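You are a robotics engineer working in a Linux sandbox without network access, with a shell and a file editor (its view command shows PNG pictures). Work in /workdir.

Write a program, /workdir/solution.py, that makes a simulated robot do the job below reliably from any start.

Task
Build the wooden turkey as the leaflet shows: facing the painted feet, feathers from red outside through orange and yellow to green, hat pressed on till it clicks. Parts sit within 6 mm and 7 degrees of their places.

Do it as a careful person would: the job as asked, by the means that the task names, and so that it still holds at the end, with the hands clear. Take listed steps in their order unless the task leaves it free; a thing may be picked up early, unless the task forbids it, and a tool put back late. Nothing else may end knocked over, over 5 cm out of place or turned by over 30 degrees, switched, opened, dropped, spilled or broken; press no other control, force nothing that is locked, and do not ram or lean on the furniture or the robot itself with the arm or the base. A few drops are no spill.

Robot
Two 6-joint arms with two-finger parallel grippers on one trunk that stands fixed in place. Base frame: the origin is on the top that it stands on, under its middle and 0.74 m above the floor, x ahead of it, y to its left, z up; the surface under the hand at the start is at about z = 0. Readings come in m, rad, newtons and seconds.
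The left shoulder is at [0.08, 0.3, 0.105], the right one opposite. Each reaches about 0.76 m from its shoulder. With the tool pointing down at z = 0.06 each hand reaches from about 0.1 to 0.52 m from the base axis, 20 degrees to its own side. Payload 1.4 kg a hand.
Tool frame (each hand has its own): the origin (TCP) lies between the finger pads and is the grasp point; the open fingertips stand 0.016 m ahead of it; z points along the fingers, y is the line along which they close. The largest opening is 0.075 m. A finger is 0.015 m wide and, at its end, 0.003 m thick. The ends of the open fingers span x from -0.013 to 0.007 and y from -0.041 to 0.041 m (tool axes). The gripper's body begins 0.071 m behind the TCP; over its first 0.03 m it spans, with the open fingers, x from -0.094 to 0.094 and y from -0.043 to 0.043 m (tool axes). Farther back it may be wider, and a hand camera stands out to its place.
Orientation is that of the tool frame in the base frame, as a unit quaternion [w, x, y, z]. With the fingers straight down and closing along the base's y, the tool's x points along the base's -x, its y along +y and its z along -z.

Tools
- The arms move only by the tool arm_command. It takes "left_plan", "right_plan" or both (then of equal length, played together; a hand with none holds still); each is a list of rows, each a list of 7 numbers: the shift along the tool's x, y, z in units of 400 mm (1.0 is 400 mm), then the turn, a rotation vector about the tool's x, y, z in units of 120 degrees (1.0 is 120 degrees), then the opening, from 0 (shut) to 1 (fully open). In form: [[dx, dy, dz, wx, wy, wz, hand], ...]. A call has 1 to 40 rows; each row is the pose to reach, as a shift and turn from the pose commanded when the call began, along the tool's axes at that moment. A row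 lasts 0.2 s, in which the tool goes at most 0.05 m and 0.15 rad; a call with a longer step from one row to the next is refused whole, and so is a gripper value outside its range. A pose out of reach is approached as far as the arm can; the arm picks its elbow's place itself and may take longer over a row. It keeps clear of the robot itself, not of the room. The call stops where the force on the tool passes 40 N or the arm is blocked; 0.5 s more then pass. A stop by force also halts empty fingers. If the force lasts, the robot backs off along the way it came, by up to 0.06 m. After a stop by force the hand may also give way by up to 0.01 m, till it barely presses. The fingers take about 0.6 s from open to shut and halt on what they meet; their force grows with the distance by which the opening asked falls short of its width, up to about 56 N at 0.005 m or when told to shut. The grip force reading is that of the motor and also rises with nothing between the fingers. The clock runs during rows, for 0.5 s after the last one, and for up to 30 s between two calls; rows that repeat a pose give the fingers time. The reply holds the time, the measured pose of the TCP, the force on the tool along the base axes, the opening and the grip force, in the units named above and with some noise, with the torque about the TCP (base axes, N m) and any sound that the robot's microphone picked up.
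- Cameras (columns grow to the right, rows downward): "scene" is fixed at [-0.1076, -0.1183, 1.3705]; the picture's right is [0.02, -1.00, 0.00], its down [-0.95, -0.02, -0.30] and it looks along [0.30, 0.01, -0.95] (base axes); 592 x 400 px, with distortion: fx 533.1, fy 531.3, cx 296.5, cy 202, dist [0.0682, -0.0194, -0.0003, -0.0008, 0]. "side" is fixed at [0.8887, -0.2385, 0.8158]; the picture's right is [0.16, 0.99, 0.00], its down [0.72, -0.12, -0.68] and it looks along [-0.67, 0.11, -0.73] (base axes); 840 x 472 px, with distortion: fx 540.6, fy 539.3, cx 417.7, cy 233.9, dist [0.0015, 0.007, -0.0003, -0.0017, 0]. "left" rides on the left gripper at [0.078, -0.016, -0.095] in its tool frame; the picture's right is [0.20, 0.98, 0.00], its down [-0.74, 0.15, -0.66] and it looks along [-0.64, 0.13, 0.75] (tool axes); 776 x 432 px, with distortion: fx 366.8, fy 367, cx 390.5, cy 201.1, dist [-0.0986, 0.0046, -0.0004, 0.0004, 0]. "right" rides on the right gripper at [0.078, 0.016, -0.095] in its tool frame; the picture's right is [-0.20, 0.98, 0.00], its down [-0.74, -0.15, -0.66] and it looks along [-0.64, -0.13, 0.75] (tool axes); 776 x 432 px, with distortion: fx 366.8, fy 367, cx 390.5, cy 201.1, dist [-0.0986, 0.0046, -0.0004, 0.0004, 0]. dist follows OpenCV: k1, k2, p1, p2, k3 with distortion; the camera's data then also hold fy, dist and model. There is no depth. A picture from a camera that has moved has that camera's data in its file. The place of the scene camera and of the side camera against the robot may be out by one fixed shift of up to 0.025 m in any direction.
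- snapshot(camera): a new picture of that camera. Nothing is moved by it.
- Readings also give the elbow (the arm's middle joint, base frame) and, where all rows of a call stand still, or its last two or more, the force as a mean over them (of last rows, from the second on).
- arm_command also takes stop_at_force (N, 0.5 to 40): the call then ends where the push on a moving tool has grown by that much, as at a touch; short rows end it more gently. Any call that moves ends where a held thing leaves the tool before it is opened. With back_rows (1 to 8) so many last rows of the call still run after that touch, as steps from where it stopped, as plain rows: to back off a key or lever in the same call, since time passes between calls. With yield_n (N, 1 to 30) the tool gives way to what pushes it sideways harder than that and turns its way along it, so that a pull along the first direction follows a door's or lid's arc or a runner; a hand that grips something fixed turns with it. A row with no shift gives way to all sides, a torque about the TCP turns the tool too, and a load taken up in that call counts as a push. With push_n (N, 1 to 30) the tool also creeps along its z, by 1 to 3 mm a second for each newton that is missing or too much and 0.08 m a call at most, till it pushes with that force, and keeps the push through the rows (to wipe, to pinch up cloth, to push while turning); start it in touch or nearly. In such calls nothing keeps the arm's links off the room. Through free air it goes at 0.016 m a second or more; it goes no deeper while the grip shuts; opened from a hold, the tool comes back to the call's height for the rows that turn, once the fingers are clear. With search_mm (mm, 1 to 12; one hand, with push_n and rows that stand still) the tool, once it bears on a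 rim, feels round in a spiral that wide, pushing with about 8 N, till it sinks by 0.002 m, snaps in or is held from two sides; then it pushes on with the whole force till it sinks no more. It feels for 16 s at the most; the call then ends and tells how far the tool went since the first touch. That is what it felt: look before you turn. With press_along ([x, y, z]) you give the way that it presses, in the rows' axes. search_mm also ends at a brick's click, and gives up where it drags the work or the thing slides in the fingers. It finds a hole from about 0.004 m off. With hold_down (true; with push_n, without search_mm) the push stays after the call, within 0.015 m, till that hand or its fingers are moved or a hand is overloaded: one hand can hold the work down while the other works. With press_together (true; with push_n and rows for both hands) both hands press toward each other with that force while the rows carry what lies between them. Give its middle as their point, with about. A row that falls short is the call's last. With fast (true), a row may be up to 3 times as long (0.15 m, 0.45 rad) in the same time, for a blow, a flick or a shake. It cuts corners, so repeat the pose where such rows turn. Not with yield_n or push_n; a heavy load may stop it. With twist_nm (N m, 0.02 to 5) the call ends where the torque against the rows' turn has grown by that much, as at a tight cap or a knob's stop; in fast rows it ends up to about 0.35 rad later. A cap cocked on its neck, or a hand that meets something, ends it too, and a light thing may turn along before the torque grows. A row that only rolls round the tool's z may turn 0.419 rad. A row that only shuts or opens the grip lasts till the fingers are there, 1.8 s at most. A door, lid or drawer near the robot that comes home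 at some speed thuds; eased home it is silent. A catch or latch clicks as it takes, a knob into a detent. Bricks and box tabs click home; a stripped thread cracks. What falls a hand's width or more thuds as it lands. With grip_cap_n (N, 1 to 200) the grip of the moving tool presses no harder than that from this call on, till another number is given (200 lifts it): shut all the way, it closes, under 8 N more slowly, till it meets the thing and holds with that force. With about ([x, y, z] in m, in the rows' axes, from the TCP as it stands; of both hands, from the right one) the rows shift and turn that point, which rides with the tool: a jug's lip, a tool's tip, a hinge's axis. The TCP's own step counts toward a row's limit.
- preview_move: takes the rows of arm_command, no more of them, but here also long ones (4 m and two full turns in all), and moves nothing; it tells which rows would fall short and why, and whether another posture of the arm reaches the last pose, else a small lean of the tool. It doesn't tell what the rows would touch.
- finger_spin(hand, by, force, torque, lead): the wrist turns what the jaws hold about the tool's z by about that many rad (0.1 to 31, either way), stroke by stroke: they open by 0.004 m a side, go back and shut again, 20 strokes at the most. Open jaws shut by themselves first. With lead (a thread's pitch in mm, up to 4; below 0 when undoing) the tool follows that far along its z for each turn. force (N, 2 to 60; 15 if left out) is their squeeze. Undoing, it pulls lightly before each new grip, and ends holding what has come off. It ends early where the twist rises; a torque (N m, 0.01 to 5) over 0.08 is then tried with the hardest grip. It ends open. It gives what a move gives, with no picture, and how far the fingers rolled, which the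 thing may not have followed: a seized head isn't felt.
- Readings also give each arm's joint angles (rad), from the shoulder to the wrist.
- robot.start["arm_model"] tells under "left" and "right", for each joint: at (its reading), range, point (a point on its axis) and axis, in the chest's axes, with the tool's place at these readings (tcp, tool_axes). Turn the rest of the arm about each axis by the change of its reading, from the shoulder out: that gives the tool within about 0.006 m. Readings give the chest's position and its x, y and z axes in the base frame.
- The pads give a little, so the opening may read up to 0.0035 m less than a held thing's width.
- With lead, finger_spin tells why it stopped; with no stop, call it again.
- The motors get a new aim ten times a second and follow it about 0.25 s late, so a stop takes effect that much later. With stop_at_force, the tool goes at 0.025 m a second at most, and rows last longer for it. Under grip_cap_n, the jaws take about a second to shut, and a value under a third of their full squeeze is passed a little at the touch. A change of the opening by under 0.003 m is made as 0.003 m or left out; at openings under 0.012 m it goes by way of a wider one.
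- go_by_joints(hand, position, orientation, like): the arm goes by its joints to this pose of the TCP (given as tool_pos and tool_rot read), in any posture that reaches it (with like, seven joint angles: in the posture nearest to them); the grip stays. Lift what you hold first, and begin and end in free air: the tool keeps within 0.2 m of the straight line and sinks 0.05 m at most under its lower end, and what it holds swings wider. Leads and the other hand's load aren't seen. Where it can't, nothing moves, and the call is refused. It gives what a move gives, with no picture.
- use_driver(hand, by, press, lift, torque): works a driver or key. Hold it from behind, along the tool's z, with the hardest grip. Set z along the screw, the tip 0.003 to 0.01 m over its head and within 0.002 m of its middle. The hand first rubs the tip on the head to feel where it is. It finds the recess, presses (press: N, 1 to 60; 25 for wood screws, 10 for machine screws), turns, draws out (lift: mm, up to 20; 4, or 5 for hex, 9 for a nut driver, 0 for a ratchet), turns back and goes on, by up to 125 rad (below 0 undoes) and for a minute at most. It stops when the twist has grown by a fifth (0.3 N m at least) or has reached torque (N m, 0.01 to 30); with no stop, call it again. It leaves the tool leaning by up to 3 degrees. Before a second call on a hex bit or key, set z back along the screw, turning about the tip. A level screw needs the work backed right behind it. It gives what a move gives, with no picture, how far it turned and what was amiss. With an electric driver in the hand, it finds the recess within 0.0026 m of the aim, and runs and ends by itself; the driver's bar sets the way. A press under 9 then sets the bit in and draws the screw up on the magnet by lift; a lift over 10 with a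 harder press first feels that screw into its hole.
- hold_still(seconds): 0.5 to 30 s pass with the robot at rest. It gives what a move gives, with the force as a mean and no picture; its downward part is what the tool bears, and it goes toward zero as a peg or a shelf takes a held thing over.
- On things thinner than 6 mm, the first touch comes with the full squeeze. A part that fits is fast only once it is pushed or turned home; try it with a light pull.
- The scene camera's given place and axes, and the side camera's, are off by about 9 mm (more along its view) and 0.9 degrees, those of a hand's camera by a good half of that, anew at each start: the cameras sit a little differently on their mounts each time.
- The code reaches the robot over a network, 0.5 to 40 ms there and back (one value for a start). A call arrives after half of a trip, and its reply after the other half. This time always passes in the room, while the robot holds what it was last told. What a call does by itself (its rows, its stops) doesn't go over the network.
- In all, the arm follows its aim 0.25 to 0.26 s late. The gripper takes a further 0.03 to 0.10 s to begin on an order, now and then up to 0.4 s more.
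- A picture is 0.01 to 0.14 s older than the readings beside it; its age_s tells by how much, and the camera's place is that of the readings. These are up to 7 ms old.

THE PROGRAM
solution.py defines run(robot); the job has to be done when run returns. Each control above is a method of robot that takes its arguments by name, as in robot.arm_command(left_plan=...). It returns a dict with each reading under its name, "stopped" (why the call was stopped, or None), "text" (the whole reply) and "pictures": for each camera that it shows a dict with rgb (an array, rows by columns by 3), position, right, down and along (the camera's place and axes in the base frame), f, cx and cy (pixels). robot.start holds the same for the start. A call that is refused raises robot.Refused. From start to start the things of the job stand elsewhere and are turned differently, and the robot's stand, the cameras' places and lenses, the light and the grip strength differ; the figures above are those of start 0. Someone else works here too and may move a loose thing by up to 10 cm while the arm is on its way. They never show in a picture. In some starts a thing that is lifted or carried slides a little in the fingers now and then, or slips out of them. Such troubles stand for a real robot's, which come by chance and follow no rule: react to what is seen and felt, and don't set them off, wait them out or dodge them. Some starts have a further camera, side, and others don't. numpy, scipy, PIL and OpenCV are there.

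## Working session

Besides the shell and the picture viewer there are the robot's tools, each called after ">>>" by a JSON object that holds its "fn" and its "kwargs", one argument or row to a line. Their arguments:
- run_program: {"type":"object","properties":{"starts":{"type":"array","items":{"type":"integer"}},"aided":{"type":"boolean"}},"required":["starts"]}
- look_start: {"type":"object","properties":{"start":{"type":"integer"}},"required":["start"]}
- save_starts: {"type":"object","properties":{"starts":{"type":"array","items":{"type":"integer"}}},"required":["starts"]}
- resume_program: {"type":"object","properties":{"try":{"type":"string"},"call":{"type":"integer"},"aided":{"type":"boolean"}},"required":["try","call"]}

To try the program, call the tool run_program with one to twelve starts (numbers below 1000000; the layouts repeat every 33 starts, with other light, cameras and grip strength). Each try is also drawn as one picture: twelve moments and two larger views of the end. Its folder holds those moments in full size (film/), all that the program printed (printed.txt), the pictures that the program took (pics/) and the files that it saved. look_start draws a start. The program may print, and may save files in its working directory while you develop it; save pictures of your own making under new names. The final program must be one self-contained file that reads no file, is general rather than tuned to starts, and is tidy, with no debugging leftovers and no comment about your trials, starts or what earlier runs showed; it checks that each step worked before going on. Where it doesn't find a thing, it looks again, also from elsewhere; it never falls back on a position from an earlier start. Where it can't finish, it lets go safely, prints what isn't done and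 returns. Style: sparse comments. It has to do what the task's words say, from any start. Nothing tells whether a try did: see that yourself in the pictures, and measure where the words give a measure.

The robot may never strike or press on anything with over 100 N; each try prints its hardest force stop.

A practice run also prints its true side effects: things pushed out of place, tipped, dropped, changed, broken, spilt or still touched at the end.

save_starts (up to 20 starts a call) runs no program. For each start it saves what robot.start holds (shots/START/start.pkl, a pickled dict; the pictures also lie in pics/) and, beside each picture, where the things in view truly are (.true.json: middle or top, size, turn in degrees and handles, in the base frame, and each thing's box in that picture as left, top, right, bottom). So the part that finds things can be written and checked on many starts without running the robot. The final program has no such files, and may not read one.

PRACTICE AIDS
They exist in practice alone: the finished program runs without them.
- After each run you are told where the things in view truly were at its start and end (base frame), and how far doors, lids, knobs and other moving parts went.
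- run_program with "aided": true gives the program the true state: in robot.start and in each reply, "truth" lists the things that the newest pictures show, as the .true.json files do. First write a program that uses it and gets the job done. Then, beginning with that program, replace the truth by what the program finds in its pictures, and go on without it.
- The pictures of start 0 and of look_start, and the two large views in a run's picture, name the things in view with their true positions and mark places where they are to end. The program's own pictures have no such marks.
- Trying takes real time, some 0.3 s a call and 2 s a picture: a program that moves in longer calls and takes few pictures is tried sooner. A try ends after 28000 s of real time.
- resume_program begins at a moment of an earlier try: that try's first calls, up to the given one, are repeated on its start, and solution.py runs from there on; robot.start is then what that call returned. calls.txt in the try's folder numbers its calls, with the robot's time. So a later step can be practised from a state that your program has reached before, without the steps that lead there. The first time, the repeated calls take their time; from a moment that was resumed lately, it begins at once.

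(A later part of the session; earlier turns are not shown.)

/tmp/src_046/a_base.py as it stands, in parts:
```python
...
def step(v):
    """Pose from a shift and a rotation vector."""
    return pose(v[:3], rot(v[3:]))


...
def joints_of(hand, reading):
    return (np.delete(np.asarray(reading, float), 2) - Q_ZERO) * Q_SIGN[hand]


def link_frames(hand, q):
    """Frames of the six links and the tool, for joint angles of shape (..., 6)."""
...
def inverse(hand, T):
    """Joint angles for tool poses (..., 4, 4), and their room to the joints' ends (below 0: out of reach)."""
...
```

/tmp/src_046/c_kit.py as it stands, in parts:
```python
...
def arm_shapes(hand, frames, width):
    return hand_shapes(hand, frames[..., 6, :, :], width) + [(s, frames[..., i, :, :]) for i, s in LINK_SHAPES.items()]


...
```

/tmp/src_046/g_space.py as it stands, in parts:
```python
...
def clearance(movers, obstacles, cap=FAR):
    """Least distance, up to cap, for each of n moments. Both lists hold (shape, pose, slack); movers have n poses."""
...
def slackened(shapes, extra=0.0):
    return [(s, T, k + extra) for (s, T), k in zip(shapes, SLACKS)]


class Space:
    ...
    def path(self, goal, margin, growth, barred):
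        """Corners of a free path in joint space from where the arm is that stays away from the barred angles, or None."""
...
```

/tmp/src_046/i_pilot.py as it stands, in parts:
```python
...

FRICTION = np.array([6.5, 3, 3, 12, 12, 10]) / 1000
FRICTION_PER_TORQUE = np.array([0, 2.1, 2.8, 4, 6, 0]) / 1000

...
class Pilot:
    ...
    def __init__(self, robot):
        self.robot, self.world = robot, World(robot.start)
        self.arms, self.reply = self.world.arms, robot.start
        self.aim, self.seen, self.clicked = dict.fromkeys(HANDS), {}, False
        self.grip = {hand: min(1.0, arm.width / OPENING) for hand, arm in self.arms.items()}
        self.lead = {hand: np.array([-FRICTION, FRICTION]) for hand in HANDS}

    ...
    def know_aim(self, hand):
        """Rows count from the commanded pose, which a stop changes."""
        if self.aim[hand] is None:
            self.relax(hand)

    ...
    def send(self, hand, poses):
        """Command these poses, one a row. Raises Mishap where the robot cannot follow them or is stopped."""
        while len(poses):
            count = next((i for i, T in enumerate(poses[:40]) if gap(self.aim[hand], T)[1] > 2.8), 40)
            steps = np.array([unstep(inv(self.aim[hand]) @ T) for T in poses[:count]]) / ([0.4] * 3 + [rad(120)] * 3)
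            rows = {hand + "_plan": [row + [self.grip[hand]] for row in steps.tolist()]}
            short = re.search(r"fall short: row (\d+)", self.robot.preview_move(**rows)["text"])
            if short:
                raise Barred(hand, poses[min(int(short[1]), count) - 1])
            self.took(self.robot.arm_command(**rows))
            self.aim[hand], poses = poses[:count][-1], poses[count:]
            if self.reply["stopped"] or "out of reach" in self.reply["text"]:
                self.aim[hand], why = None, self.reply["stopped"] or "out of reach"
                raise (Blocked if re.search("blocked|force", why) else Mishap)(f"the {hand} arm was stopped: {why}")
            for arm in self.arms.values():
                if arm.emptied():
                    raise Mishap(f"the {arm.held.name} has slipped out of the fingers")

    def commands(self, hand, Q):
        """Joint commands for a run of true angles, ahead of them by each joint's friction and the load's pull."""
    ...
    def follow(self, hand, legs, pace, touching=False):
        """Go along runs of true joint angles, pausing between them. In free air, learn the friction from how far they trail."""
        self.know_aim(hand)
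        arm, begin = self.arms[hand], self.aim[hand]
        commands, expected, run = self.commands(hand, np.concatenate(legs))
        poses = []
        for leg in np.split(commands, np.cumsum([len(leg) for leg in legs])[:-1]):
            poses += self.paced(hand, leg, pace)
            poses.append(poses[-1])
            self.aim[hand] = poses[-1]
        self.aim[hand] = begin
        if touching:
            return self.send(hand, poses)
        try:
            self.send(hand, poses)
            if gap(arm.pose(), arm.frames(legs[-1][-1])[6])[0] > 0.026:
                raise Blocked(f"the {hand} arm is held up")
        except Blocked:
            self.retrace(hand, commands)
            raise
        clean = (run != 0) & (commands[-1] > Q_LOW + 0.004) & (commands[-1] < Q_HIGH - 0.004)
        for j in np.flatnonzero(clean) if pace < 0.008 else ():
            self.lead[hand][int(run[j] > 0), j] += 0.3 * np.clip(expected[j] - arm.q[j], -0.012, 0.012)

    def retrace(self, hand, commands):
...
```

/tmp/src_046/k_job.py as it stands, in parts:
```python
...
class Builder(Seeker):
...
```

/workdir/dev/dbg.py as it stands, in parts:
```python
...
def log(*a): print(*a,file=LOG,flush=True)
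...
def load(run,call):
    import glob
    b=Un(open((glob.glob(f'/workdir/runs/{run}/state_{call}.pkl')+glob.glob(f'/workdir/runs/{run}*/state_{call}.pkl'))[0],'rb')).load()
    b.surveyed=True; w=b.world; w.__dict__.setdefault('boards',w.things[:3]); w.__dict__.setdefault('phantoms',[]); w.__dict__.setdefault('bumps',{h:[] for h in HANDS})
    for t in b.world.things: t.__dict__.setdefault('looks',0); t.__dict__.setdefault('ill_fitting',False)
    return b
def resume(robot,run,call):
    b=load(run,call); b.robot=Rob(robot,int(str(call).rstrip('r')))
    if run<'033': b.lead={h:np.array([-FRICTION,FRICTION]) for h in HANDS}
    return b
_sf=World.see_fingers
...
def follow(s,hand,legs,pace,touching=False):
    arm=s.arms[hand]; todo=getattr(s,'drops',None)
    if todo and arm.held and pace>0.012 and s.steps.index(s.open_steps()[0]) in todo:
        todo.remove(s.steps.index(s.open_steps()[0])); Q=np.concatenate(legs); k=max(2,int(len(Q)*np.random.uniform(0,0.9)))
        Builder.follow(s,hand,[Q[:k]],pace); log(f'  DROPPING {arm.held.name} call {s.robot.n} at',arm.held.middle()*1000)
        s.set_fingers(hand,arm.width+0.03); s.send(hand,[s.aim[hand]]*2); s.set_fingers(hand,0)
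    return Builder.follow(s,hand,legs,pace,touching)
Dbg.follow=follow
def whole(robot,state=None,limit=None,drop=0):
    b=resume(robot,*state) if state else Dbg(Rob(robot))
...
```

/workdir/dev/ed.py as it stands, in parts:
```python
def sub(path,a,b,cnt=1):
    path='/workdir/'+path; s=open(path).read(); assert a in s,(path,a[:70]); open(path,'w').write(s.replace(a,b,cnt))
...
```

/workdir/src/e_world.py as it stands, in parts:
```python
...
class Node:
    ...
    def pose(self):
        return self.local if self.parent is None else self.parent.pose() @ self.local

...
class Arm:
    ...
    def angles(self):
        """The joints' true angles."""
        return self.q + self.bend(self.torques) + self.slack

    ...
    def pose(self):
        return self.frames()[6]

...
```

View /workdir/runs/047_start118/film.png

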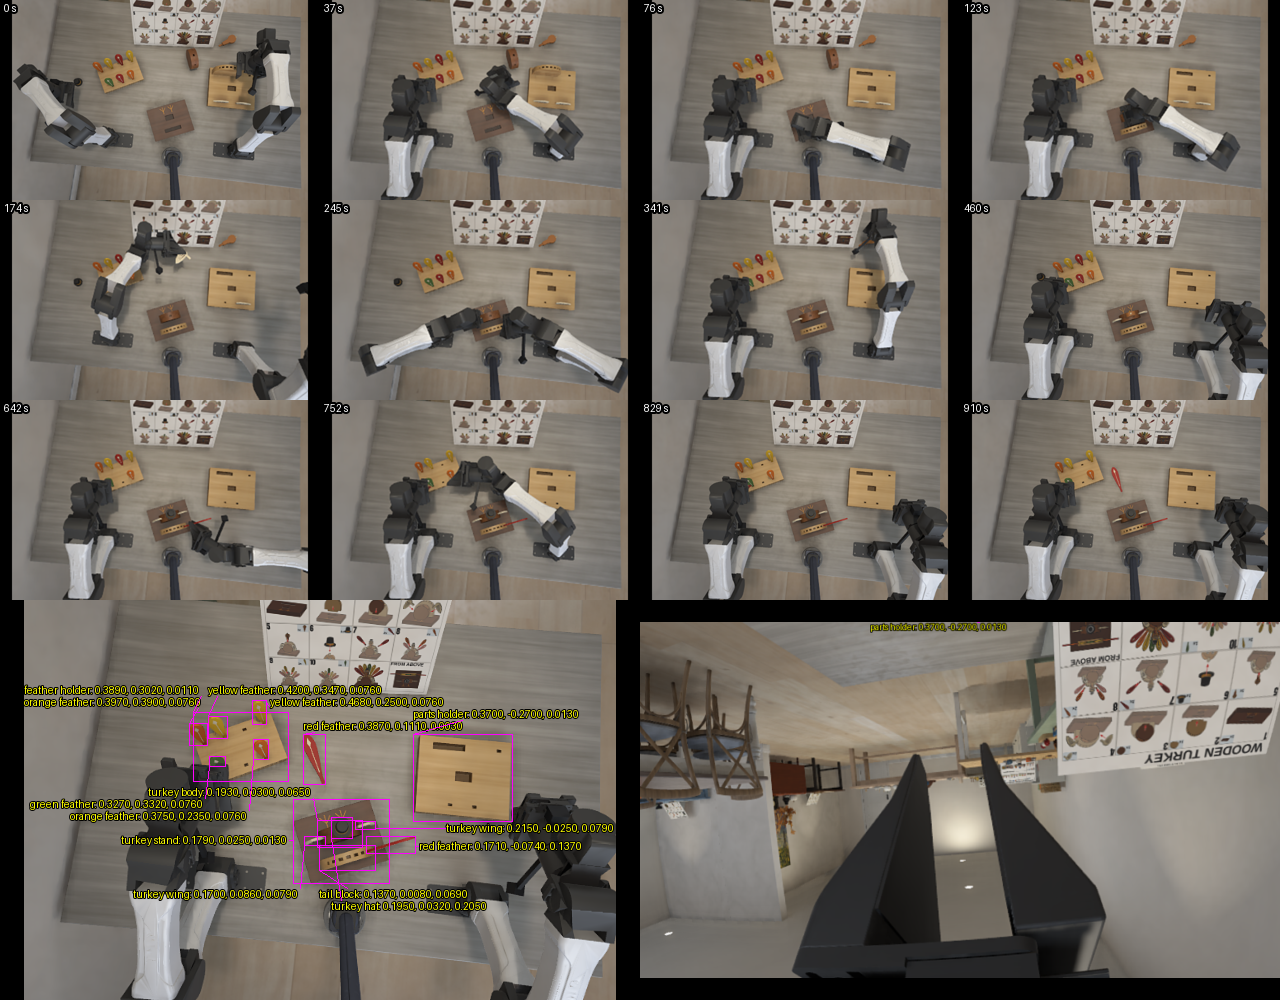

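```bash
cd /workdir; cat > /tmp/q.py <<'E'
import pickle,sys
rec=pickle.load(open(f'/workdir/runs/{sys.argv[1]}/rec.pkl','rb'))['rec']
a,b=map(int,sys.argv[2:4]); h=sys.argv[4]
for n,name,kw,out in rec:
    if a<=n<=b and name not in('preview_move','snapshot') and isinstance(out,dict):
        print(n,name[:8],{k:len(v) if isinstance(v,list) else v for k,v in kw.items() if k.endswith('plan') or k=='hand'},out['t'],out[h+'_tool_pos'],out[h+'_joint angles'],out[h+'_wrist_force'],out[h+'_torque'])
E
python3 /tmp/q.py 047_start118 592 625 right; sed -n '/^def joints_of/,/^def /p;/^def inverse/,/^def /p' src/a_base.py; grep -n "Q_LOW\|Q_HIGH" src/a_base.py
```

```text
593 arm_comm {'left_plan': 19} 713.8 [0.2438, -0.3052, 0.2736] [-0.04, -0.74, 0.0, 1.836, 1.197, 1.543, -0.058] [0.0, 0.6, -1.6] [0.0, 0.02, -0.01]
595 arm_comm {'right_plan': 3} 715.2 [0.2437, -0.3043, 0.2738] [-0.042, -0.742, 0.0, 1.836, 1.197, 1.536, -0.058] [0.4, 1.5, 0.4] [0.0, -0.01, -0.02]
597 arm_comm {'right_plan': 11} 718.0 [0.4267, -0.1711, 0.2039] [-0.003, 0.014, 0.0, 1.813, 0.621, 0.518, -0.719] [-2.5, -0.1, -1.3] [-0.05, 0.06, -0.03]
598 go_by_jo {'hand': 'right'} 718.8 [0.4269, -0.1711, 0.2049] [-0.003, 0.012, 0.0, 1.815, 0.618, 0.515, -0.719] [-0.1, -0.2, -0.1] [-0.01, 0.03, 0.02]
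600 arm_comm {'right_plan': 2} 719.7 [0.4192, -0.18, 0.2167] [-0.005, -0.056, 0.0, 1.813, 0.651, 0.604, -0.66] [-0.2, 0.6, -0.3] [0.03, -0.05, 0.06]
602 arm_comm {'left_plan': 13} 723.3 [0.4193, -0.1815, 0.2158] [-0.005, -0.056, 0.0, 1.813, 0.656, 0.616, -0.649] [1.0, 0.0, -1.1] [0.04, -0.02, 0.02]
604 arm_comm {'right_plan': 20} 728.0 [0.2882, 0.2089, 0.2614] [0.89, 0.515, 0.0, 1.225, 0.162, 0.632, 0.363] [-2.4, -3.3, -1.2] [-0.05, -0.01, 0.06]
605 go_by_jo {'hand': 'right'} 728.8 [0.2886, 0.2088, 0.2632] [0.888, 0.515, 0.0, 1.223, 0.162, 0.63, 0.367] [0.3, 0.7, 0.2] [0.02, 0.03, -0.01]
607 arm_comm {'right_plan': 3} 729.9 [0.3241, 0.185, 0.2771] [0.812, 0.478, 0.0, 1.227, 0.169, 0.63, 0.304] [2.1, 2.6, 1.3] [0.0, -0.03, -0.02]
609 arm_comm {'right_plan': 23} 735.2 [0.2963, 0.161, 0.192] [0.759, 0.66, 0.0, 1.522, -0.298, 0.278, 1.415] [0.1, 0.4, 0.9] [-0.05, 0.01, -0.04]
610 go_by_jo {'hand': 'right'} 736.0 [0.2957, 0.1612, 0.1935] [0.759, 0.658, 0.0, 1.522, -0.304, 0.276, 1.422] [0.8, 0.4, 0.3] [0.0, 0.03, 0.0]
612 arm_comm {'right_plan': 3} 737.2 [0.2968, 0.1599, 0.2148] [0.757, 0.609, 0.0, 1.496, -0.269, 0.293, 1.279] [-0.6, -0.4, -1.0] [0.01, -0.05, 0.04]
614 arm_comm {'right_plan': 5} 738.8 [0.2999, 0.2099, 0.2177] [0.833, 0.679, 0.0, 1.251, 0.162, 0.529, 1.485] [-2.8, -3.7, -0.5] [0.08, -0.02, 0.05]
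615 go_by_jo {'hand': 'right'} 739.6 [0.3009, 0.2096, 0.2165] [0.833, 0.679, 0.0, 1.251, 0.169, 0.534, 1.491] [-1.2, -1.3, 0.1] [0.0, 0.01, -0.01]
617 arm_comm {'right_plan': 2} 740.5 [0.314, 0.1975, 0.2155] [0.794, 0.679, 0.0, 1.283, 0.082, 0.483, 1.429] [0.9, 0.8, 0.6] [-0.02, 0.01, -0.02]
619 arm_comm {'right_plan': 7} 742.7 [0.3236, 0.2127, 0.2503] [0.794, 0.855, 0.0, 1.159, -0.696, 0.333, 1.583] [-4.4, -2.9, -0.3] [-0.02, -0.01, -0.01]
620 go_by_jo {'hand': 'right'} 743.5 [0.3239, 0.2119, 0.2513] [0.792, 0.853, 0.0, 1.159, -0.703, 0.335, 1.583] [-0.4, -0.7, -0.6] [-0.01, 0.03, -0.01]
622 arm_comm {'right_plan': 2} 744.5 [0.329, 0.2136, 0.2377] [0.787, 0.85, 0.0, 1.162, -0.552, 0.344, 1.548] [1.6, 1.0, 0.0] [0.03, 0.03, 0.04]
624 arm_comm {'right_plan': 5} 746.1 [0.3248, 0.1813, 0.2315] [0.77, 0.78, 0.0, 0.843, 0.723, 0.524, 0.899] [-1.3, -0.8, -0.4] [0.05, 0.04, 0.02]
625 go_by_jo {'hand': 'right'} 746.9 [0.325, 0.1808, 0.2302] [0.77, 0.78, 0.0, 0.843, 0.726, 0.524, 0.895] [-1.1, -0.7, -0.3] [0.04, -0.02, 0.01]
def joints_of(hand, reading):
    return (np.delete(np.asarray(reading, float), 2) - Q_ZERO) * Q_SIGN[hand]


def link_frames(hand, q):
def inverse(hand, T):
    """Joint angles for tool poses (..., 4, 4), and their room to the joints' ends (below 0: out of reach)."""
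    R = T[..., :3, :3]
    w = T[..., :3, 3] - R @ TCP - FOOT[hand]
    q0 = np.arctan2(w[..., 1], w[..., 0])
    c, s = np.cos(q0), np.sin(q0)
    zr, zn = R[..., 0, 2] * c + R[..., 1, 2] * s, -R[..., 0, 2] * s + R[..., 1, 2] * c
    pitch = np.arctan2(zr, R[..., 2, 2])
    pitch = np.where(pitch < -1.0, pitch + 2 * math.pi, pitch)
    q4 = -np.arcsin(np.clip(zn, -1, 1))
    across = np.stack([np.cos(pitch) * c, np.cos(pitch) * s, -np.sin(pitch)], -1)
    q5 = np.arctan2(-(R[..., :, 1] * across).sum(-1), (R[..., :, 0] * across).sum(-1))
    r = np.hypot(w[..., 0], w[..., 1]) - LINKS[1, 0] - LINKS[4, 2] * np.sin(pitch)
    h = w[..., 2] - LINKS[4, 2] * np.cos(pitch)
    upper = LINKS[2, 2]
    ce = (r * r + h * h - upper ** 2 - FOREARM ** 2) / (2 * upper * FOREARM)
    bend = np.arccos(np.clip(ce, -1, 1))
    q1 = np.arctan2(r, h) - np.arctan2(FOREARM * np.sin(bend), upper + FOREARM * np.cos(bend))
    q2 = bend + CRANK
    q = np.stack([q0, q1, q2, pitch - q1 - q2, q4, q5], -1)
    room = np.minimum(q - Q_LOW, Q_HIGH - q).min(-1)
    room = np.minimum(room, np.where(ce > 1, 1 - ce - 0.2, 0.5 * (bend - 0.4)))
    return q, np.minimum(room, 4 * (np.hypot(w[..., 0], w[..., 1]) - 0.04))


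def joint_twists(frames):
123:Q_LOW = np.array([-2.55, -1.535, 0.035, -1.535, -1.535, -2.059])
124:Q_HIGH = np.array([2.55, 2.059, 3.054, 1.535, 1.535, 2.059])
185:    room = np.minimum(q - Q_LOW, Q_HIGH - q).min(-1)
```

```bash
cd /workdir; cat > /tmp/t.py <<'E'
import os,sys,glob; os.chdir('/tmp'); sys.path.insert(0,'/workdir/dev')
from dbg import *
np.set_printoptions(precision=1,suppress=True,linewidth=200)
run=sys.argv[1]
calls=sorted((os.path.basename(f)[6:-4] for f in glob.glob(f'/workdir/runs/{run}/state_*.pkl')),key=lambda c:int(c.rstrip('r')))
for c in calls[:int(sys.argv[2])]:
    b=load(run,c)
    h='right'; a=b.arms[h]
    print(c,b.lead[h].ravel()*1000,'aim-q',None if b.aim[h] is None else (inverse(h,b.aim[h])[0]-a.q)*1000,'flex',a.errors[6:12]*1000)
E
python3 /tmp/t.py 047_start118 16; grep -v "fingers [lr]" runs/047_start118/log.txt | sed -n '/=== step 6/,/=== step 7/p' | grep -v "look\|confirm" | cut -c1-150 | tail -32
```

```text
28 [ -6.5  -3.   -3.  -12.  -12.  -10.    6.5   3.    3.   12.   12.   10. ] aim-q [ -2.5  17.8 -14.5  16.1 -25.4   7.5] flex [0.  1.2 1.9 8.  8.4 8. ]
68 [ -6.8  -4.4  -3.4  -9.5 -12.   -8.2   6.    2.3  -0.4   9.8  12.    7.8] aim-q [ -6.3 -19.8 -18.5   9.9 -11.7  -5.4] flex [0.  1.2 1.9 7.3 9.  7.9]
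114 [ -7.6  -7.3  -2.7  -9.3 -13.   -7.1   6.5   2.1  -1.7   7.8  13.2   8.1] aim-q [ -7.9 -19.5 -18.8   8.6 -13.6  -5.2] flex [0.  1.2 1.7 6.7 9.1 7.9]
221 [ -7.6  -7.3  -2.7  -9.3 -13.   -8.3   7.    2.2  -1.7   8.4  11.9   8.1] aim-q [ 16.9  -4.8 -17.4  15.2  27.2  10. ] flex [0.  1.1 1.6 6.8 7.5 7.8]
270 [ -7.4  -7.3  -5.1  -8.6 -13.5  -7.2   6.3   2.4  -1.   10.1  11.7   6.2] aim-q [ -6.7  10.6 -25.1  15.9 -17.4  -4.2] flex [0.  1.1 1.  7.4 7.2 7.8]
367 [ -7.7  -6.4  -6.3 -13.5 -12.7  -7.3   7.1   2.4   1.8  12.6  11.6   5. ] aim-q [ -8.8 -13.  -21.3  15.2 -12.9  -7.8] flex [0.  1.1 1.1 7.3 8.  7.8]
387r [ -7.7  -6.4  -6.3 -13.5 -12.7  -7.3   7.1   2.4   1.8  12.6  11.6   5. ] aim-q [ -5.   11.9 -36.2  -0.4   8.1  -4.1] flex [0.  1.1 1.2 7.3 8.  7.8]
397 [ -7.7  -6.4  -6.3 -13.5 -12.7  -7.3   7.1   2.4   1.8  12.6  11.6   5. ] aim-q [-22.    3.3   0.1  -6.5  -7.9  -2.2] flex [0.  1.1 1.2 7.3 8.  7.8]
450 [ -7.7  -6.4  -6.3 -13.5 -12.7  -7.3   7.1   2.4   1.8  12.6  11.6   5. ] aim-q [-23.4   5.   -8.9 -10.2  -8.3  -2.5] flex [0.  1.1 1.2 7.4 8.1 7.8]
567 [-14.9  -1.2 -11.1 -36.5 -12.7  -7.3 -69.8   8.3  -7.5  11.9 -38.8 -58.1] aim-q [  0.4   0.3 -22.   12.7  14.9   7.7] flex [0.  1.1 1.2 7.9 6.6 7.8]
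600r [-14.9  -1.2 -11.1 -36.5 -12.7  -7.3 -69.8   8.3  -7.5  11.9 -38.8 -58.1] aim-q [ -0.6 -13.6 -13.2  14.2  25.3  18.1] flex [0.  1.1 1.2 7.8 6.5 7.8]
607r [-14.9  -1.2 -11.1 -36.5 -12.7  -7.3 -69.8   8.3  -7.5  11.9 -38.8 -58.1] aim-q [ -4.4 -24.   19.1  13.1   0.6 -16.5] flex [0.  1.1 1.2 7.8 6.5 7.8]
612r [-14.9  -1.2 -11.1 -36.5 -12.7  -7.3 -69.8   8.3  -7.5  11.9 -38.8 -58.1] aim-q [ -4.4 -27.  -12.9  20.6  17.8 -21.6] flex [0.  1.1 1.2 7.8 6.5 7.8]
617r [-14.9  -1.2 -11.1 -36.5 -12.7  -7.3 -69.8   8.3  -7.5  11.9 -38.8 -58.1] aim-q [ -4.2   5.9  17.3 -30.  -26.8 -13.5] flex [0.  1.1 1.2 7.8 6.5 7.8]
622r [-14.9  -1.2 -11.1 -36.5 -12.7  -7.3 -69.8   8.3  -7.5  11.9 -38.8 -58.1] aim-q [ -8.3 -17.3  12.   35.5  16.2 -13.1] flex [0.  1.1 1.2 7.8 6.5 7.8]
627r [-14.9  -1.2 -11.1 -36.5 -12.7  -7.3 -69.8   8.3  -7.5  11.9 -38.8 -58.1] aim-q [ -0.4 -10.3  16.1 -40.8 -21.   18.8] flex [0.  1.1 1.2 7.8 6.5 7.8]
    tip call 506 [-0.6  7.5 -0.2] rot [-0.  -0.9 -1. ] sd [0.9 0.5 0.5] F [1.2, -2.5, 2.8]
    tip call 508 [ 0.3  7.7 -0.3] rot [-0.1 -0.9 -0.9] sd [0.9 0.5 0.5] F [0.4, -2.9, 2.2]
    tip call 510 [-0.2 10.  -0.8] rot [ 0.7 -1.1 -0.7] sd [0.9 0.5 0.6] F [0.7, -1.4, 1.7]
    tip call 512 [-0.8  9.6 -1.5] rot [ 0.9 -1.1 -0.6] sd [0.9 0.5 0.6] F [-0.4, -2.0, 2.8]
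    tip call 514 [ 1.9  9.1 -1.5] rot [ 1.  -1.3 -0.4] sd [1.  0.6 0.6] F [1.5, -1.4, 1.9]
    tip call 516 [ 2.2  7.7 -1.5] rot [ 0.8 -0.9 -0.3] sd [1.  0.6 0.6] F [-0.2, -2.5, 1.5]
    tip call 518 [ 3.1  7.6 -1.3] rot [ 0.8 -1.  -0.3] sd [1.  0.6 0.6] F [-0.3, -2.3, 2.5]
    tip call 520 [ 3.2  7.7 -1.4] rot [ 1.2 -1.5  0. ] sd [1.  0.6 0.6] F [1.9, -0.2, 0.9]
    tip call 522 [ 2.4  5.  -0.7] rot [ 0.4 -0.8 -0.3] sd [1.  0.6 0.7] F [1.3, -2.9, 2.1]
    tip call 524 [ 1.7  6.1 -0.8] rot [ 0.6 -1.  -0.2] sd [1.  0.6 0.7] F [0.4, -1.8, 1.2]
    tip call 526 [ 5.1  6.5 -1.1] rot [ 0.9 -1.3 -0. ] sd [1.  0.6 0.7] F [0.2, -1.5, 1.3]
    tip call 528 [ 2.3  7.1 -1.4] rot [ 1.  -0.8  0.2] sd [1.  0.6 0.7] F [0.5, -2.3, 1.9]
    tip call 530 [ 3.9  6.3 -1.3] rot [ 1.  -1.   0.2] sd [1.1 0.6 0.7] F [0.3, -0.6, 2.0]
    tip call 532 [ 4.1  6.2 -1. ] rot [ 1.1 -0.9  0.2] sd [1.1 0.6 0.7] F [0.3, -0.4, 1.6]
    tip call 534 [ 2.8  5.4 -1.7] rot [ 1.  -0.5  0.1] sd [1.1 0.6 0.7] F [1.0, -1.0, 0.6]
    tip call 536 [ 2.2  5.9 -0.9] rot [ 1.  -0.7  0.2] sd [1.1 0.6 0.7] F [0.3, -1.2, 0.9]
    tip call 538 [ 1.6  5.5 -0.6] rot [ 0.8 -0.7  0.2] sd [1.1 0.6 0.7] F [0.3, -1.6, 1.1]
    tip call 540 [ 2.9  4.7 -1. ] rot [ 1.  -0.5  0.3] sd [1.1 0.6 0.7] F [0.1, 0.1, -0.2]
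    tip call 542 [ 2.5  4.1 -0.6] rot [ 1.  -0.4  0.3] sd [1.1 0.6 0.7] F [0.0, -0.7, 1.4]
    tip call 544 [ 1.7  2.5 -0.1] rot [ 0.7 -0.5  0.2] sd [1.1 0.6 0.7] F [0.3, -1.1, 1.0]
    tip call 545 [2.  1.5 1.5] rot [ 0.3 -0.7  0. ] sd [0.2 0.1 0.2] F [0.3, -1.1, 1.0]
    tip call 547 [1.7 1.9 0.9] rot [ 0.4 -0.5  0.1] sd [0.3 0.2 0.3] F [0.3, -0.6, 1.6]
    tip call 548 [2.1 2.9 0.5] rot [ 0.6 -0.6  0.1] sd [0.2 0.1 0.2] F [0.3, -0.6, 1.6]
    tip call 550 [1.9 2.2 2.5] rot [ 0.3 -0.2 -0. ] sd [0.5 0.2 0.3] F [0.8, -0.3, 0.4]
    tip call 551 [1.8 2.4 2.6] rot [ 0.3 -0.1 -0. ] sd [0.2 0.1 0.2] F [0.8, -0.3, 0.4]
    tip call 553 [1.5 2.  1.3] rot [ 0.3 -0.3  0.3] sd [0.5 0.3 0.3] F [0.3, -1.2, 1.5]
    tip call 554 [0.7 1.2 2. ] rot [ 0.1 -0.3  0.1] sd [0.2 0.1 0.2] F [0.3, -1.2, 1.5]
    tip call 556 [-0.2 -0.7 -4.2] rot [ 0.1  0.1 -0.1] sd [0.7 0.3 0.4] F [1.0, -1.2, 1.8]
    tip call 558 [-0.4  0.8 -8.5] rot [0.5 0.3 0.2] sd [0.8 0.4 0.4] F [1.1, -1.2, 1.2]
    tip call 562 [ -0.4  -1.1 -19.8] rot [ 0.   0.4 -0.1] sd [0.1 0.1 0.2] F [-0.6, -0.3, 1.5]
 > let_go call 562 
=== step 7 red call 567 t=684.7 real 869
```

```bash
cd /workdir; grep -v "fingers [lr]" runs/047_start118/log.txt | sed -n '/=== step 6/,/tip call 506/p' | grep -v "confirm" | cut -c1-170 | tail -22; python3 /tmp/q.py 047_start118 492 510 right
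```

```text
  look 455 left  [5 seen]
  look 458 left orange+(20/17,41,s1,x1)(20/17,41,s1,x1)(100/100,45,s6,x3) [6 seen]
  look 461 left  [7 seen]
    shortfall call 465 -0.7 F [-0.5, -0.2, -2.0]
    shortfall call 465 -0.7 F [-0.5, -0.2, -2.0]
  look 466 left red+(97/97,203,s4,x1) [6 seen]
 > hand_over call 466 red to right at [ 0.  0. 42.] z[ 0.  7. -7.] w22 open42 cost0.0 site [302.7 -45.9 202.5]
  look 473 left red+(98/98,211,s1,x10) [1 seen]
  look 474 right red+(89/89,199,s2,x25)(90/90,199,s2,x25)(96/96,198,s9,x6) [10 seen]
  look 477 left red+(99/99,216,s1,x9) [1 seen]
  look 478 right red+(94/94,156,s2,x7) [7 seen]
  look 481 left red+(99/99,216,s1,x2) [1 seen]
  look 482 right red+(93/92,109,s4,x8) [4 seen]
  look 485 left red+(99/99,216,s1,x1) [1 seen]
  look 486 right red+(94/93,110,s3,x3) [5 seen]
  look 489 left red+(99/99,216,s1,x1) [1 seen]
  look 490 right red+(94/94,112,s2,x2) [5 seen]
  look 497 right red+(92/92,134,s11,x5) [8 seen]
 > seat call 497 red right at [-0.3  1.8 35.4] z[-0.  7. -7.] w22 open52 cost1.9
  look 504 right red+(87/87,132,s2,x6) [8 seen]
    tip call 504 [-1.5 11.   7.2] rot [ 1.4 -0.7 -0.9] sd [0.2 0.2 0.2] F [0.5, 0.4, 2.0]
    tip call 506 [-0.6  7.5 -0.2] rot [-0.  -0.9 -1. ] sd [0.9 0.5 0.5] F [1.2, -2.5, 2.8]
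492 arm_comm {'right_plan': 3} 564.8 [0.2906, -0.0749, 0.2377] [0.265, -0.267, 0.0, 2.082, 0.808, 0.674, 1.768] [-0.2, 0.3, 0.7] [0.03, -0.05, 0.06]
494 arm_comm {'left_plan': 3} 566.2 [0.2896, -0.0752, 0.237] [0.265, -0.267, 0.0, 2.082, 0.817, 0.674, 1.768] [-1.4, 1.2, -0.3] [0.06, -0.02, 0.02]
496 arm_comm {'left_plan': 9} 568.6 [0.2897, -0.0752, 0.2372] [0.264, -0.267, 0.0, 2.08, 0.817, 0.674, 1.768] [-0.5, 0.2, 0.1] [0.04, 0.0, 0.0]
499 arm_comm {'left_plan': 13} 572.6 [0.2898, -0.0752, 0.2374] [0.264, -0.265, 0.0, 2.08, 0.819, 0.674, 1.768] [-1.5, 1.6, 0.2] [0.04, -0.02, 0.0]
501 arm_comm {'right_plan': 20} 577.4 [0.1741, -0.0864, 0.1499] [1.021, -0.703, 0.0, 2.353, 0.686, 1.428, -0.227] [1.6, -0.1, 1.6] [-0.03, 0.06, 0.0]
503 arm_comm {'right_plan': 19} 581.8 [0.1649, -0.0818, 0.1419] [1.627, -1.094, 0.0, 2.85, 0.368, 2.065, -1.765] [0.5, 0.4, 2.0] [-0.05, 0.03, 0.01]
506 arm_comm {'right_plan': 14} 585.5 [0.1646, -0.0758, 0.1373] [1.653, -1.031, 0.0, 2.871, 0.286, 2.11, -1.745] [1.2, -2.5, 2.8] [-0.06, 0.01, 0.06]
508 arm_comm {'right_plan': 17} 589.5 [0.1639, -0.0752, 0.138] [1.656, -1.028, 0.0, 2.871, 0.283, 2.114, -1.749] [0.4, -2.9, 2.2] [-0.09, 0.02, 0.06]
510 arm_comm {'right_plan': 17} 593.5 [0.1626, -0.0759, 0.1374] [1.656, -1.045, 0.0, 2.875, 0.295, 2.1, -1.752] [0.7, -1.4, 1.7] [-0.05, 0.02, 0.01]
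```

```bash
cd /workdir; cat > /tmp/t2.py <<'E'
import os,sys,glob; os.chdir('/tmp'); sys.path.insert(0,'/workdir/dev')
from dbg import *
np.set_printoptions(precision=1,suppress=True,linewidth=200)
run='047_start118'; b=load(run,450); h='right'; aim=b.aim[h]
rec=pickle.load(open(f'/workdir/runs/{run}/rec.pkl','rb'))['rec']
for n,name,kw,out in rec:
    if n<=450 or n>530: continue
    if name=='go_by_joints' and kw['hand']==h: aim=pose(kw['position'],Rotation.from_quat(np.roll(kw['orientation'],-1)).as_matrix())
    if name=='arm_command' and h+'_plan' in kw:
        aim=aim@step(np.array(kw[h+'_plan'][-1][:6])*([0.4]*3+[rad(120)]*3))
        q=joints_of(h,out[h+'_joint angles']); qc=inverse(h,aim)[0]
        if n>495:
            fr=link_frames(h,qc[None]); sh=slackened(arm_shapes(h,fr,0.02))
            print(n,np.degrees(qc),(qc-q)*1000,(aim[:3,3]-out[h+'_tool_pos'])*1000,'r',np.hypot(*(fr[0,4,:2,3]-FOOT[h][:2])).round(3),'own',[round(clearance([s],[(LINK_SHAPES[1],fr[:,1],-0.004),(FOOT_SHAPE,pose(FOOT[h]),0.011)],0.1)[0]*1000+3) for s in sh[5:8]+sh[10:]],round(clearance(sh[7:8],[(LINK_SHAPES[2],fr[:,2],-0.015)],0.1)[0]*1000+3))
    if n in(502,505,506): print(out['text'][:420] if n!=506 else [l for l in out['text'].split('\n') if 'allow' in l])
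L=[]
for d in glob.glob('/workdir/runs/04[2-7]_*'):
    fs=[f for f in glob.glob(d+'/state_*.pkl') if not f.endswith('r.pkl')]
    if not fs or '047_start118' in d: continue
    c=max(int(os.path.basename(f)[6:-4]) for f in fs); b=load(os.path.basename(d),c)
    L+=[(b.lead[h]-np.array([-FRICTION,FRICTION])).ravel()*1000 for h in HANDS]
print(np.percentile(L,[0,5,50,95,100],axis=0))
E
python3 /tmp/t2.py
```

```text
501 [ 57.1 -40.  134.3  38.2  -7.  -16.9] [-23.9   5.4  -9.7 -19.1  21.4 -67.2] [14.3 -1.1  5.3] r 0.154 own [103, 103, 29, 103] 79
every row is in reach
503 [  89.2  -63.   164.    18.6   27.  -104.5] [-69.6  -5.6  11.7 -42.7 -22.5 -58.1] [11.5 -1.3  4.6] r 0.101 own [98, 40, 74, 33] 67
every row is in reach
506 [  90.7  -59.   165.3   14.1   28.2 -103.6] [-69.5   1.6  14.4 -40.8 -46.3 -62.7] [ 8.9  1.  -0. ] r 0.11 own [103, 36, 76, 30] 68
["right joints allow a turn about the tool's z of: [4.189, -0.175]"]
508 [  90.5  -59.   165.3   13.9   28.  -103.8] [-75.6  -2.3  14.3 -40.5 -53.8 -62.6] [ 9.8  0.7 -0.1] r 0.11 own [103, 37, 76, 31] 69
510 [  90.3  -59.1  165.3   13.7   27.8 -104. ] [-79.2  13.   10.3 -56.1 -43.4 -63.2] [11.4  1.7  1.4] r 0.11 own [103, 37, 76, 31] 69
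512 [  90.1  -58.9  165.3   13.5   27.6 -104.2] [-68.8  18.6   8.3 -54.6 -36.  -60.8] [10.1  2.5  2.9] r 0.11 own [103, 37, 77, 31] 69
514 [  89.9  -58.7  165.2   13.3   27.4 -104.4] [-67.2  15.1   9.5 -49.1 -30.6 -57.5] [10.2  1.4  1.4] r 0.111 own [103, 38, 78, 32] 69
516 [  89.7  -58.6  165.1   13.1   27.2 -104.6] [-63.8   8.1  10.9 -47.7 -33.2 -54.1] [9.7 1.  1.3] r 0.111 own [103, 38, 78, 32] 70
518 [  89.5  -58.6  165.1   12.9   27.  -104.8] [-67.3   6.4  14.1 -48.6 -36.8 -56.7] [10.1  0.7  1.1] r 0.111 own [103, 38, 79, 32] 70
520 [  89.3  -58.7  165.2   12.8   26.8 -105. ] [-58.9  19.2   6.9 -46.1 -20.4 -51.3] [10.1  1.   1.7] r 0.111 own [103, 38, 79, 32] 70
522 [  89.1  -58.5  165.1   12.7   26.6 -105.3] [-69.5   3.3  10.4 -42.  -41.9 -59. ] [9.5 0.6 1.7] r 0.111 own [103, 39, 79, 32] 70
524 [  88.9  -58.7  165.1   12.8   26.4 -105.5] [-73.   10.6   6.4 -46.4 -41.5 -60.6] [10.6  1.3  2.6] r 0.111 own [103, 39, 79, 32] 71
526 [  88.7  -58.7  165.    12.7   26.2 -105.7] [-74.6   4.1  12.3 -42.2 -38.1 -62.2] [11.6 -0.3  0.9] r 0.111 own [103, 39, 80, 32] 71
528 [  88.5  -58.8  165.1   12.7   26.  -105.9] [-73.2  12.4   8.3 -48.5 -40.7 -58.8] [11.   1.3  2.6] r 0.111 own [103, 39, 79, 32] 71
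530 [  88.3  -58.7  165.    12.7   25.8 -106.1] [-71.7   8.6   9.5 -43.1 -37.3 -60.5] [10.6  0.5  1.9] r 0.111 own [103, 39, 80, 32] 71
[[-3.  -7.1 -6.4 -6.6 -4.3 -4.1 -2.  -4.4 -9.4 -5.4 -6.7 -6.1]
 [-2.1 -5.7 -5.9 -5.2 -2.2 -2.7 -1.6 -3.3 -7.6 -2.9 -4.8 -3.9]
 [ 0.1 -2.9 -2.1 -1.5  1.3  0.2  0.1 -0.8 -3.1  0.9 -1.3 -0.4]
 [ 1.5  0.3  0.7  1.1  3.9  3.8  2.1  1.5  0.   5.1  2.6  1.9]
 [ 4.4  1.4  3.3  3.2  5.8  5.4  3.5  2.8  1.9  7.6  4.6  3.4]]
```

```bash
cd /workdir; cat > /tmp/t3.py <<'E'
import os,sys,glob; os.chdir('/tmp'); sys.path.insert(0,'/workdir/dev')
from dbg import *
np.set_printoptions(precision=1,suppress=True,linewidth=200)
run='047_start118'; b=load(run,450); h='right'; aim=b.aim[h]
rec=pickle.load(open(f'/workdir/runs/{run}/rec.pkl','rb'))['rec']
for n,name,kw,out in rec:
    if n<=450 or n>501: continue
    if name=='go_by_joints' and kw['hand']==h: aim=pose(kw['position'],Rotation.from_quat(np.roll(kw['orientation'],-1)).as_matrix())
    if name=='arm_command' and h+'_plan' in kw:
        rows=[aim@step(np.array(r[:6])*([0.4]*3+[rad(120)]*3)) for r in kw[h+'_plan']]; aim=rows[-1]
        q=joints_of(h,out[h+'_joint angles']); qc=inverse(h,aim)[0]
        print(n,np.degrees(qc),(qc-q)*1000,(aim[:3,3]-out[h+'_tool_pos'])*1000)
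        if n==501:
          for T in rows[::2]+rows[-1:]:
            qc=inverse(h,T)[0]; fr=link_frames(h,qc[None]); sh=slackened(arm_shapes(h,fr,0.02))
            print('   ',np.degrees(qc),T[:3,3]*1000,'own',[round(clearance([s],[(LINK_SHAPES[1],fr[:,1],-0.004),(FOOT_SHAPE,pose(FOOT[h]),0.011)],0.1)[0]*1000+3) for s in sh[5:8]+sh[10:]],'pole',[round(clearance([s],[(POLE,np.eye(4),0.012)],0.1)[0]*1000) for s in sh[5:]])
    if n in(500,501): print(out['text'])
E
python3 /tmp/t3.py
```

```text
470 [  0.3 -43.2 106.8  69.3  -1.2   2. ] [-25.    5.4  -9.6 -12.3  -9.8  -3.3] [ 3.4 -3.2  4.2]
472 [  5.1  -9.4 108.4  67.3 -61.5  80. ] [ -4.3  -4.5 -16.  -33.3 -20.4  35.6] [5.9 0.5 9.9]
476 [ 12.2 -13.3 114.2  53.3 -53.2  93.4] [ -7.6   1.1 -26.1  -4.5  -2.   -1.9] [ 4.9 -1.2  8.7]
480 [ 16.2 -13.5 118.8  43.7 -51.9 101.2] [ -7.9   5.8 -27.  -11.5  20.7   5.5] [ 9.2 -0.9  5.9]
484 [ 14.6 -15.3 116.4  47.3 -50.9 100.8] [-21.9   0.7 -58.2  15.8  17.6  -4.3] [11.  -4.7 15.8]
488 [ 14.2 -14.5 116.2  47.9 -50.4 100.9] [-24.   13.6 -60.2  18.8  20.7  -4.3] [13.3 -4.7 11.8]
492 [ 14.2 -14.5 116.2  47.9 -50.4 100.9] [-18.   13.6 -53.2  27.8  16.7  -7.3] [ 9.9 -3.9  9.5]
every row is in reach
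501 [ 57.1 -40.  134.3  38.2  -7.  -16.9] [-23.9   5.4  -9.7 -19.1  21.4 -67.2] [14.3 -1.1  5.3]
    [ 17.5 -16.9 120.5  45.7 -48.5  95.4] [277.2 -70.4 230. ] own [103, 103, 103, 103] pole [100, 100, 100, 100, 100, 100]
    [ 21.6 -19.3 122.   44.9 -44.2  83.8] [255.1 -64.2 219. ] own [103, 103, 103, 103] pole [100, 100, 100, 100, 100, 100]
    [ 25.7 -21.7 123.4  44.1 -39.9  72.2] [235.4 -61.4 207.2] own [103, 103, 103, 103] pole [100, 100, 100, 100, 100, 100]
    [ 29.8 -24.  124.8  43.4 -35.6  60.6] [218.7 -61.5 195.2] own [103, 103, 103, 103] pole [100, 100, 98, 100, 100, 100]
    [ 33.9 -26.4 126.2  42.6 -31.3  49. ] [205.6 -63.8 183.8] own [103, 103, 103, 103] pole [100, 100, 81, 100, 100, 100]
    [ 38.  -28.8 127.6  41.8 -27.   37.4] [196.  -67.6 173.5] own [103, 103, 103, 103] pole [100, 100, 83, 100, 100, 100]
    [ 42.1 -31.2 129.1  41.  -22.7  25.7] [189.8 -72.4 164.9] own [103, 103, 92, 103] pole [100, 100, 98, 100, 100, 100]
    [ 46.3 -33.7 130.5  40.2 -18.3  13.8] [186.6 -77.4 158.5] own [103, 103, 65, 103] pole [100, 100, 100, 100, 100, 100]
    [ 50.6 -36.2 132.   39.4 -13.8   1.5] [186.  -82.2 154.8] own [103, 103, 43, 103] pole [100, 100, 100, 100, 100, 100]
    [ 55.  -38.7 133.5  38.6  -9.2 -10.7] [187.3 -86.  154.3] own [103, 103, 33, 103] pole [100, 100, 100, 100, 100, 100]
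    [ 57.1 -40.  134.3  38.2  -7.  -16.9] [188.4 -87.5 155.2] own [103, 103, 29, 103] pole [100, 97, 100, 100, 100, 100]
t: 577.4
left_tool_pos: [0.2525, 0.3039, 0.2835]
left_tool_rot: [0.449, 0.007, 0.894, 0.007]
left_wrist_force: [0.5, -1.1, -0.5]
left_torque: [0.04, -0.03, -0.06]
left_gripper_width: 0.0527
left_gripper_force: 0.1
left_joint angles: [-0.019, -0.766, 0.0, 1.854, 1.124, 1.562, -0.031]
left_elbow: [-0.1031, 0.2969, 0.2949]
right_tool_pos: [0.1741, -0.0864, 0.1499]
right_tool_rot: [0.335, -0.559, 0.728, 0.212]
right_wrist_force: [1.6, -0.1, 1.6]
right_torque: [-0.03, 0.06, 0.0]
right_gripper_width: 0.0213
right_gripper_force: 56.8
right_joint angles: [1.021, -0.703, 0.0, 2.353, 0.686, 1.428, -0.227]
right_elbow: [-0.0189, -0.4279, 0.3069]
right joints allow a turn about the tool's z of: [2.443, -1.92]
chest position: [-0.0001, 0.0002, 0.1052]
chest axes: [[1.0, 0.0, 0.0], [0.0, 1.0, 0.0], [0.0, 0.0, 1.0]]
```

```bash
cd /workdir; python3 - <<'E'
import sys; sys.path.insert(0,'dev')
from ed import *
sub('src/i_pilot.py','''                self.aim[hand], why = None, self.reply["stopped"] or "out of reach"''','''                self.aim, why = dict.fromkeys(HANDS), self.reply["stopped"] or "out of reach"''')
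sub('src/i_pilot.py','''        """Rows count from the commanded pose, which a stop changes."""''','''        """Rows count from the commanded pose, which a stop changes for both hands."""''')
sub('src/i_pilot.py','''        clean = (run != 0) & (commands[-1] > Q_LOW + 0.004) & (commands[-1] < Q_HIGH - 0.004)
        for j in np.flatnonzero(clean) if pace < 0.008 else ():
            self.lead[hand][int(run[j] > 0), j] += 0.3 * np.clip(expected[j] - arm.q[j], -0.012, 0.012)
''','''        trail = np.where((commands[-1] > Q_LOW + 0.004) & (commands[-1] < Q_HIGH - 0.004), expected - arm.q, 0)
        if np.abs(trail).max() > 0.04:
            self.aim[hand] = None
        elif pace < 0.008:
            self.lead[hand] += 0.3 * np.clip(trail, -0.012, 0.012) * [run < 0, run > 0]
            self.lead[hand] = np.clip(self.lead[hand], LEAD - 0.01, LEAD + 0.01)
''')
sub('src/i_pilot.py','''FRICTION = np.array([6.5, 3, 3, 12, 12, 10]) / 1000
''','''LEAD = np.outer([-1, 1], [6.5, 3, 3, 12, 12, 10]) / 1000
''')
sub('src/i_pilot.py','''{hand: np.array([-FRICTION, FRICTION]) for hand in HANDS}''','''{hand: LEAD.copy() for hand in HANDS}''')
sub('dev/dbg.py','''    if run<'033': b.lead={h:np.array([-FRICTION,FRICTION]) for h in HANDS}\n''','')
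sub('dev/dbg.py','''    return Builder.follow(s,hand,legs,pace,touching)\n''','''    Builder.follow(s,hand,legs,pace,touching)\n    if s.aim[hand] is None: log(f'  RESYNC {hand} call {s.robot.n}',(arm.angles()-legs[-1][-1])*1000)\n''')
E
sed -i 's/SHIFT|FOUND/SHIFT|RESYNC|FOUND/' dev/S; grep -n "FRICTION" src/*.py; grep -n "self.aim\[" src/k_job.py src/j_seek.py; grep -v "fingers [lr]" runs/047_start127/log.txt | grep -B9 -A12 -m1 "has shifted" | cut -c1-250;  grep -v "fingers [lr]" runs/047_start127/log.txt | grep -B3 "has shifted" | cut -c1-250 | tail -32 | grep "look\|MISH"
```

```text
src/i_pilot.py:6:FRICTION_PER_TORQUE = np.array([0, 2.1, 2.8, 4, 6, 0]) / 1000
src/i_pilot.py:102:            lead += way * FRICTION_PER_TORQUE * np.abs(torque)
  look 197 left wing+(93/91,136,s1,x1) [2 seen]
  look 198 right wing+(78/73,128,s1,x8)(78/73,128,s1,x8)(81/76,126,s9,x1) [2 seen]
  look 201 left wing+(93/91,136,s1,x0) [2 seen]
  look 202 right wing+(82/78,119,s1,x1) [2 seen]
  look 205 left wing+(95/93,136,s1,x0) [2 seen]
  look 206 right wing+(85/85,128,s1,x5) [2 seen]
  look 213 right wing+(94/92,100,s1,x2) [2 seen]
 > seat call 213 wing right at [ 3.8 -0.2 20.3] z[10.  0. -3.] w6 open36 cost0.7
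  look 218 right body-(33/15,60,s1,x1)(33/15,60,s1,x1)(19/19,52,s9,x1) wing+(92/88,100,s1,x0) [5 seen]
!!! MISHAP call 218 the wing or its place has shifted
 > recover call 218 [('body', 1, True)]
 > measure_in_hand call 220 
  look 225 left body?(54/44,48,s1,x1)(54/44,48,s1,x1)(52/46,48,s6,x0) wing+(88/88,169,s10,x1) [4 seen]
  look 226 right wing+(87/87,98,s1,x3) [2 seen]
  look 227 left body?(58/49,45,s1,x4)(56/49,45,s1,x3)(51/47,47,s6,x0) wing+(88/88,168,s0,x10) [4 seen]
  look 228 right wing+(88/88,99,s1,x0) [2 seen]
 > overview call 228 
  look 231 scene  [15 seen]
  look 232 side wing+(85/85,26,s0,x1) [16 seen]
 > confirm call 232 ['body']
  look 235 left  [5 seen]
=== step 3 wing call 235 t=247.8 real 329
  look 253 right body-(29/11,38,s1,x1)(29/11,38,s1,x1)(51/51,80,s10,x14) wing+(96/92,99,s1,x1) [5 seen]
!!! MISHAP call 253 the wing or its place has shifted
  look 272 right body-(25/8,48,s1,x1)(25/8,48,s1,x1)(12/12,41,s10,x1) wing+(84/78,99,s1,x2) [5 seen]
!!! MISHAP call 272 the wing or its place has shifted
  look 289 right body-(17/7,41,s1,x1)(17/7,41,s1,x1)(51/51,79,s10,x16) wing+(90/85,100,s1,x1) [5 seen]
!!! MISHAP call 289 the wing or its place has shifted
  look 311 right body-(29/12,51,s1,x1)(31/12,51,s1,x1)(13/13,47,s10,x1) wing+(90/82,101,s1,x1) [5 seen]
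!!! MISHAP call 311 the wing or its place has shifted
  look 324 right body-(26/13,46,s1,x2)(26/13,46,s1,x2)(50/50,84,s10,x13) wing+(90/82,101,s1,x1) [5 seen]
!!! MISHAP call 324 the wing or its place has shifted
  look 337 right body-(26/13,46,s1,x1)(26/13,46,s1,x1)(51/51,82,s10,x15) wing+(87/78,99,s1,x1) [5 seen]
!!! MISHAP call 337 the wing or its place has shifted
  look 500 right hat+(83/72,159,s1,x2) [2 seen]
  look 503 right quiver?(100/100,10,s0,x0)(100/100,10,s0,x0)(100/90,10,s3,x0) hat+(46/37,157,s1,x5)(45/36,157,s1,x5)(98/88,162,s12,x1) [9 seen]
!!! MISHAP call 503 the hat or its place has shifted
```

```bash
cd /workdir; dev/M 047_start127 2 0.8 218 253; sed -n '/^class Fit/,$p' src/d_vision.py
```

```text
class Fit:
    """Where a shape shows in a view, near the pose T (in the camera) with covariance S."""

    def __init__(self, view, shape, T, S, others, rng):
        self.support = self.painted = self.size = self.stray = 0.0
        modes, guess = root(S), T
        outline = Outline(view, shape, T, others)
        if outline.weight.sum() < 10:
            return
        z, self.stray = search(outline, T, modes, rng)
        for blur in (2.0, 1.3, 1.0):
            T = guess @ step(modes @ z)
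            if np.abs(outline.pixels(T) - outline.pixels(outline.made)).max() > 2.5:
                outline = Outline(view, shape, T, others)
                if outline.weight.sum() < 10:
                    return
            outline.measure(T, blur)
            for _ in range(3):
                self.information, pull = outline.normal_equations(guess @ step(modes @ z), blur)
                z = z + np.linalg.solve(np.eye(6) + modes.T @ self.information @ modes, modes.T @ pull - z)
        self.pose = guess @ step(modes @ z)
        self.pull = outline.normal_equations(self.pose, 1.0)[1]
        self.outline, self.surprise = outline, float(z @ z)
        self.size, (self.support, self.painted) = outline.weight.sum(), outline.support(self.pose)

    def absent(self):
        """Are the edges missing, and not just faint against a like colour?"""
        if self.size <= 35 or self.support > 0.45:
            return False
        outline = self.outline
        inner = outline.view.read(outline.view.layer(outline.paint), outline.pixels(self.pose) - 2.5 * outline.normal)
        return self.support < 0.15 or outline.weight @ ((inner < 0.15) & ~(outline.hits | outline.vague | outline.marks)) > 0.1 * self.size

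    def good(self, least=0.58):
        stray = min(self.stray, 20)
        return (self.support > max(least, 0.55 + 0.01 * stray) and self.painted > 0.25 + 0.015 * stray
                and self.support * self.size > 10 + 2.5 * stray)
```

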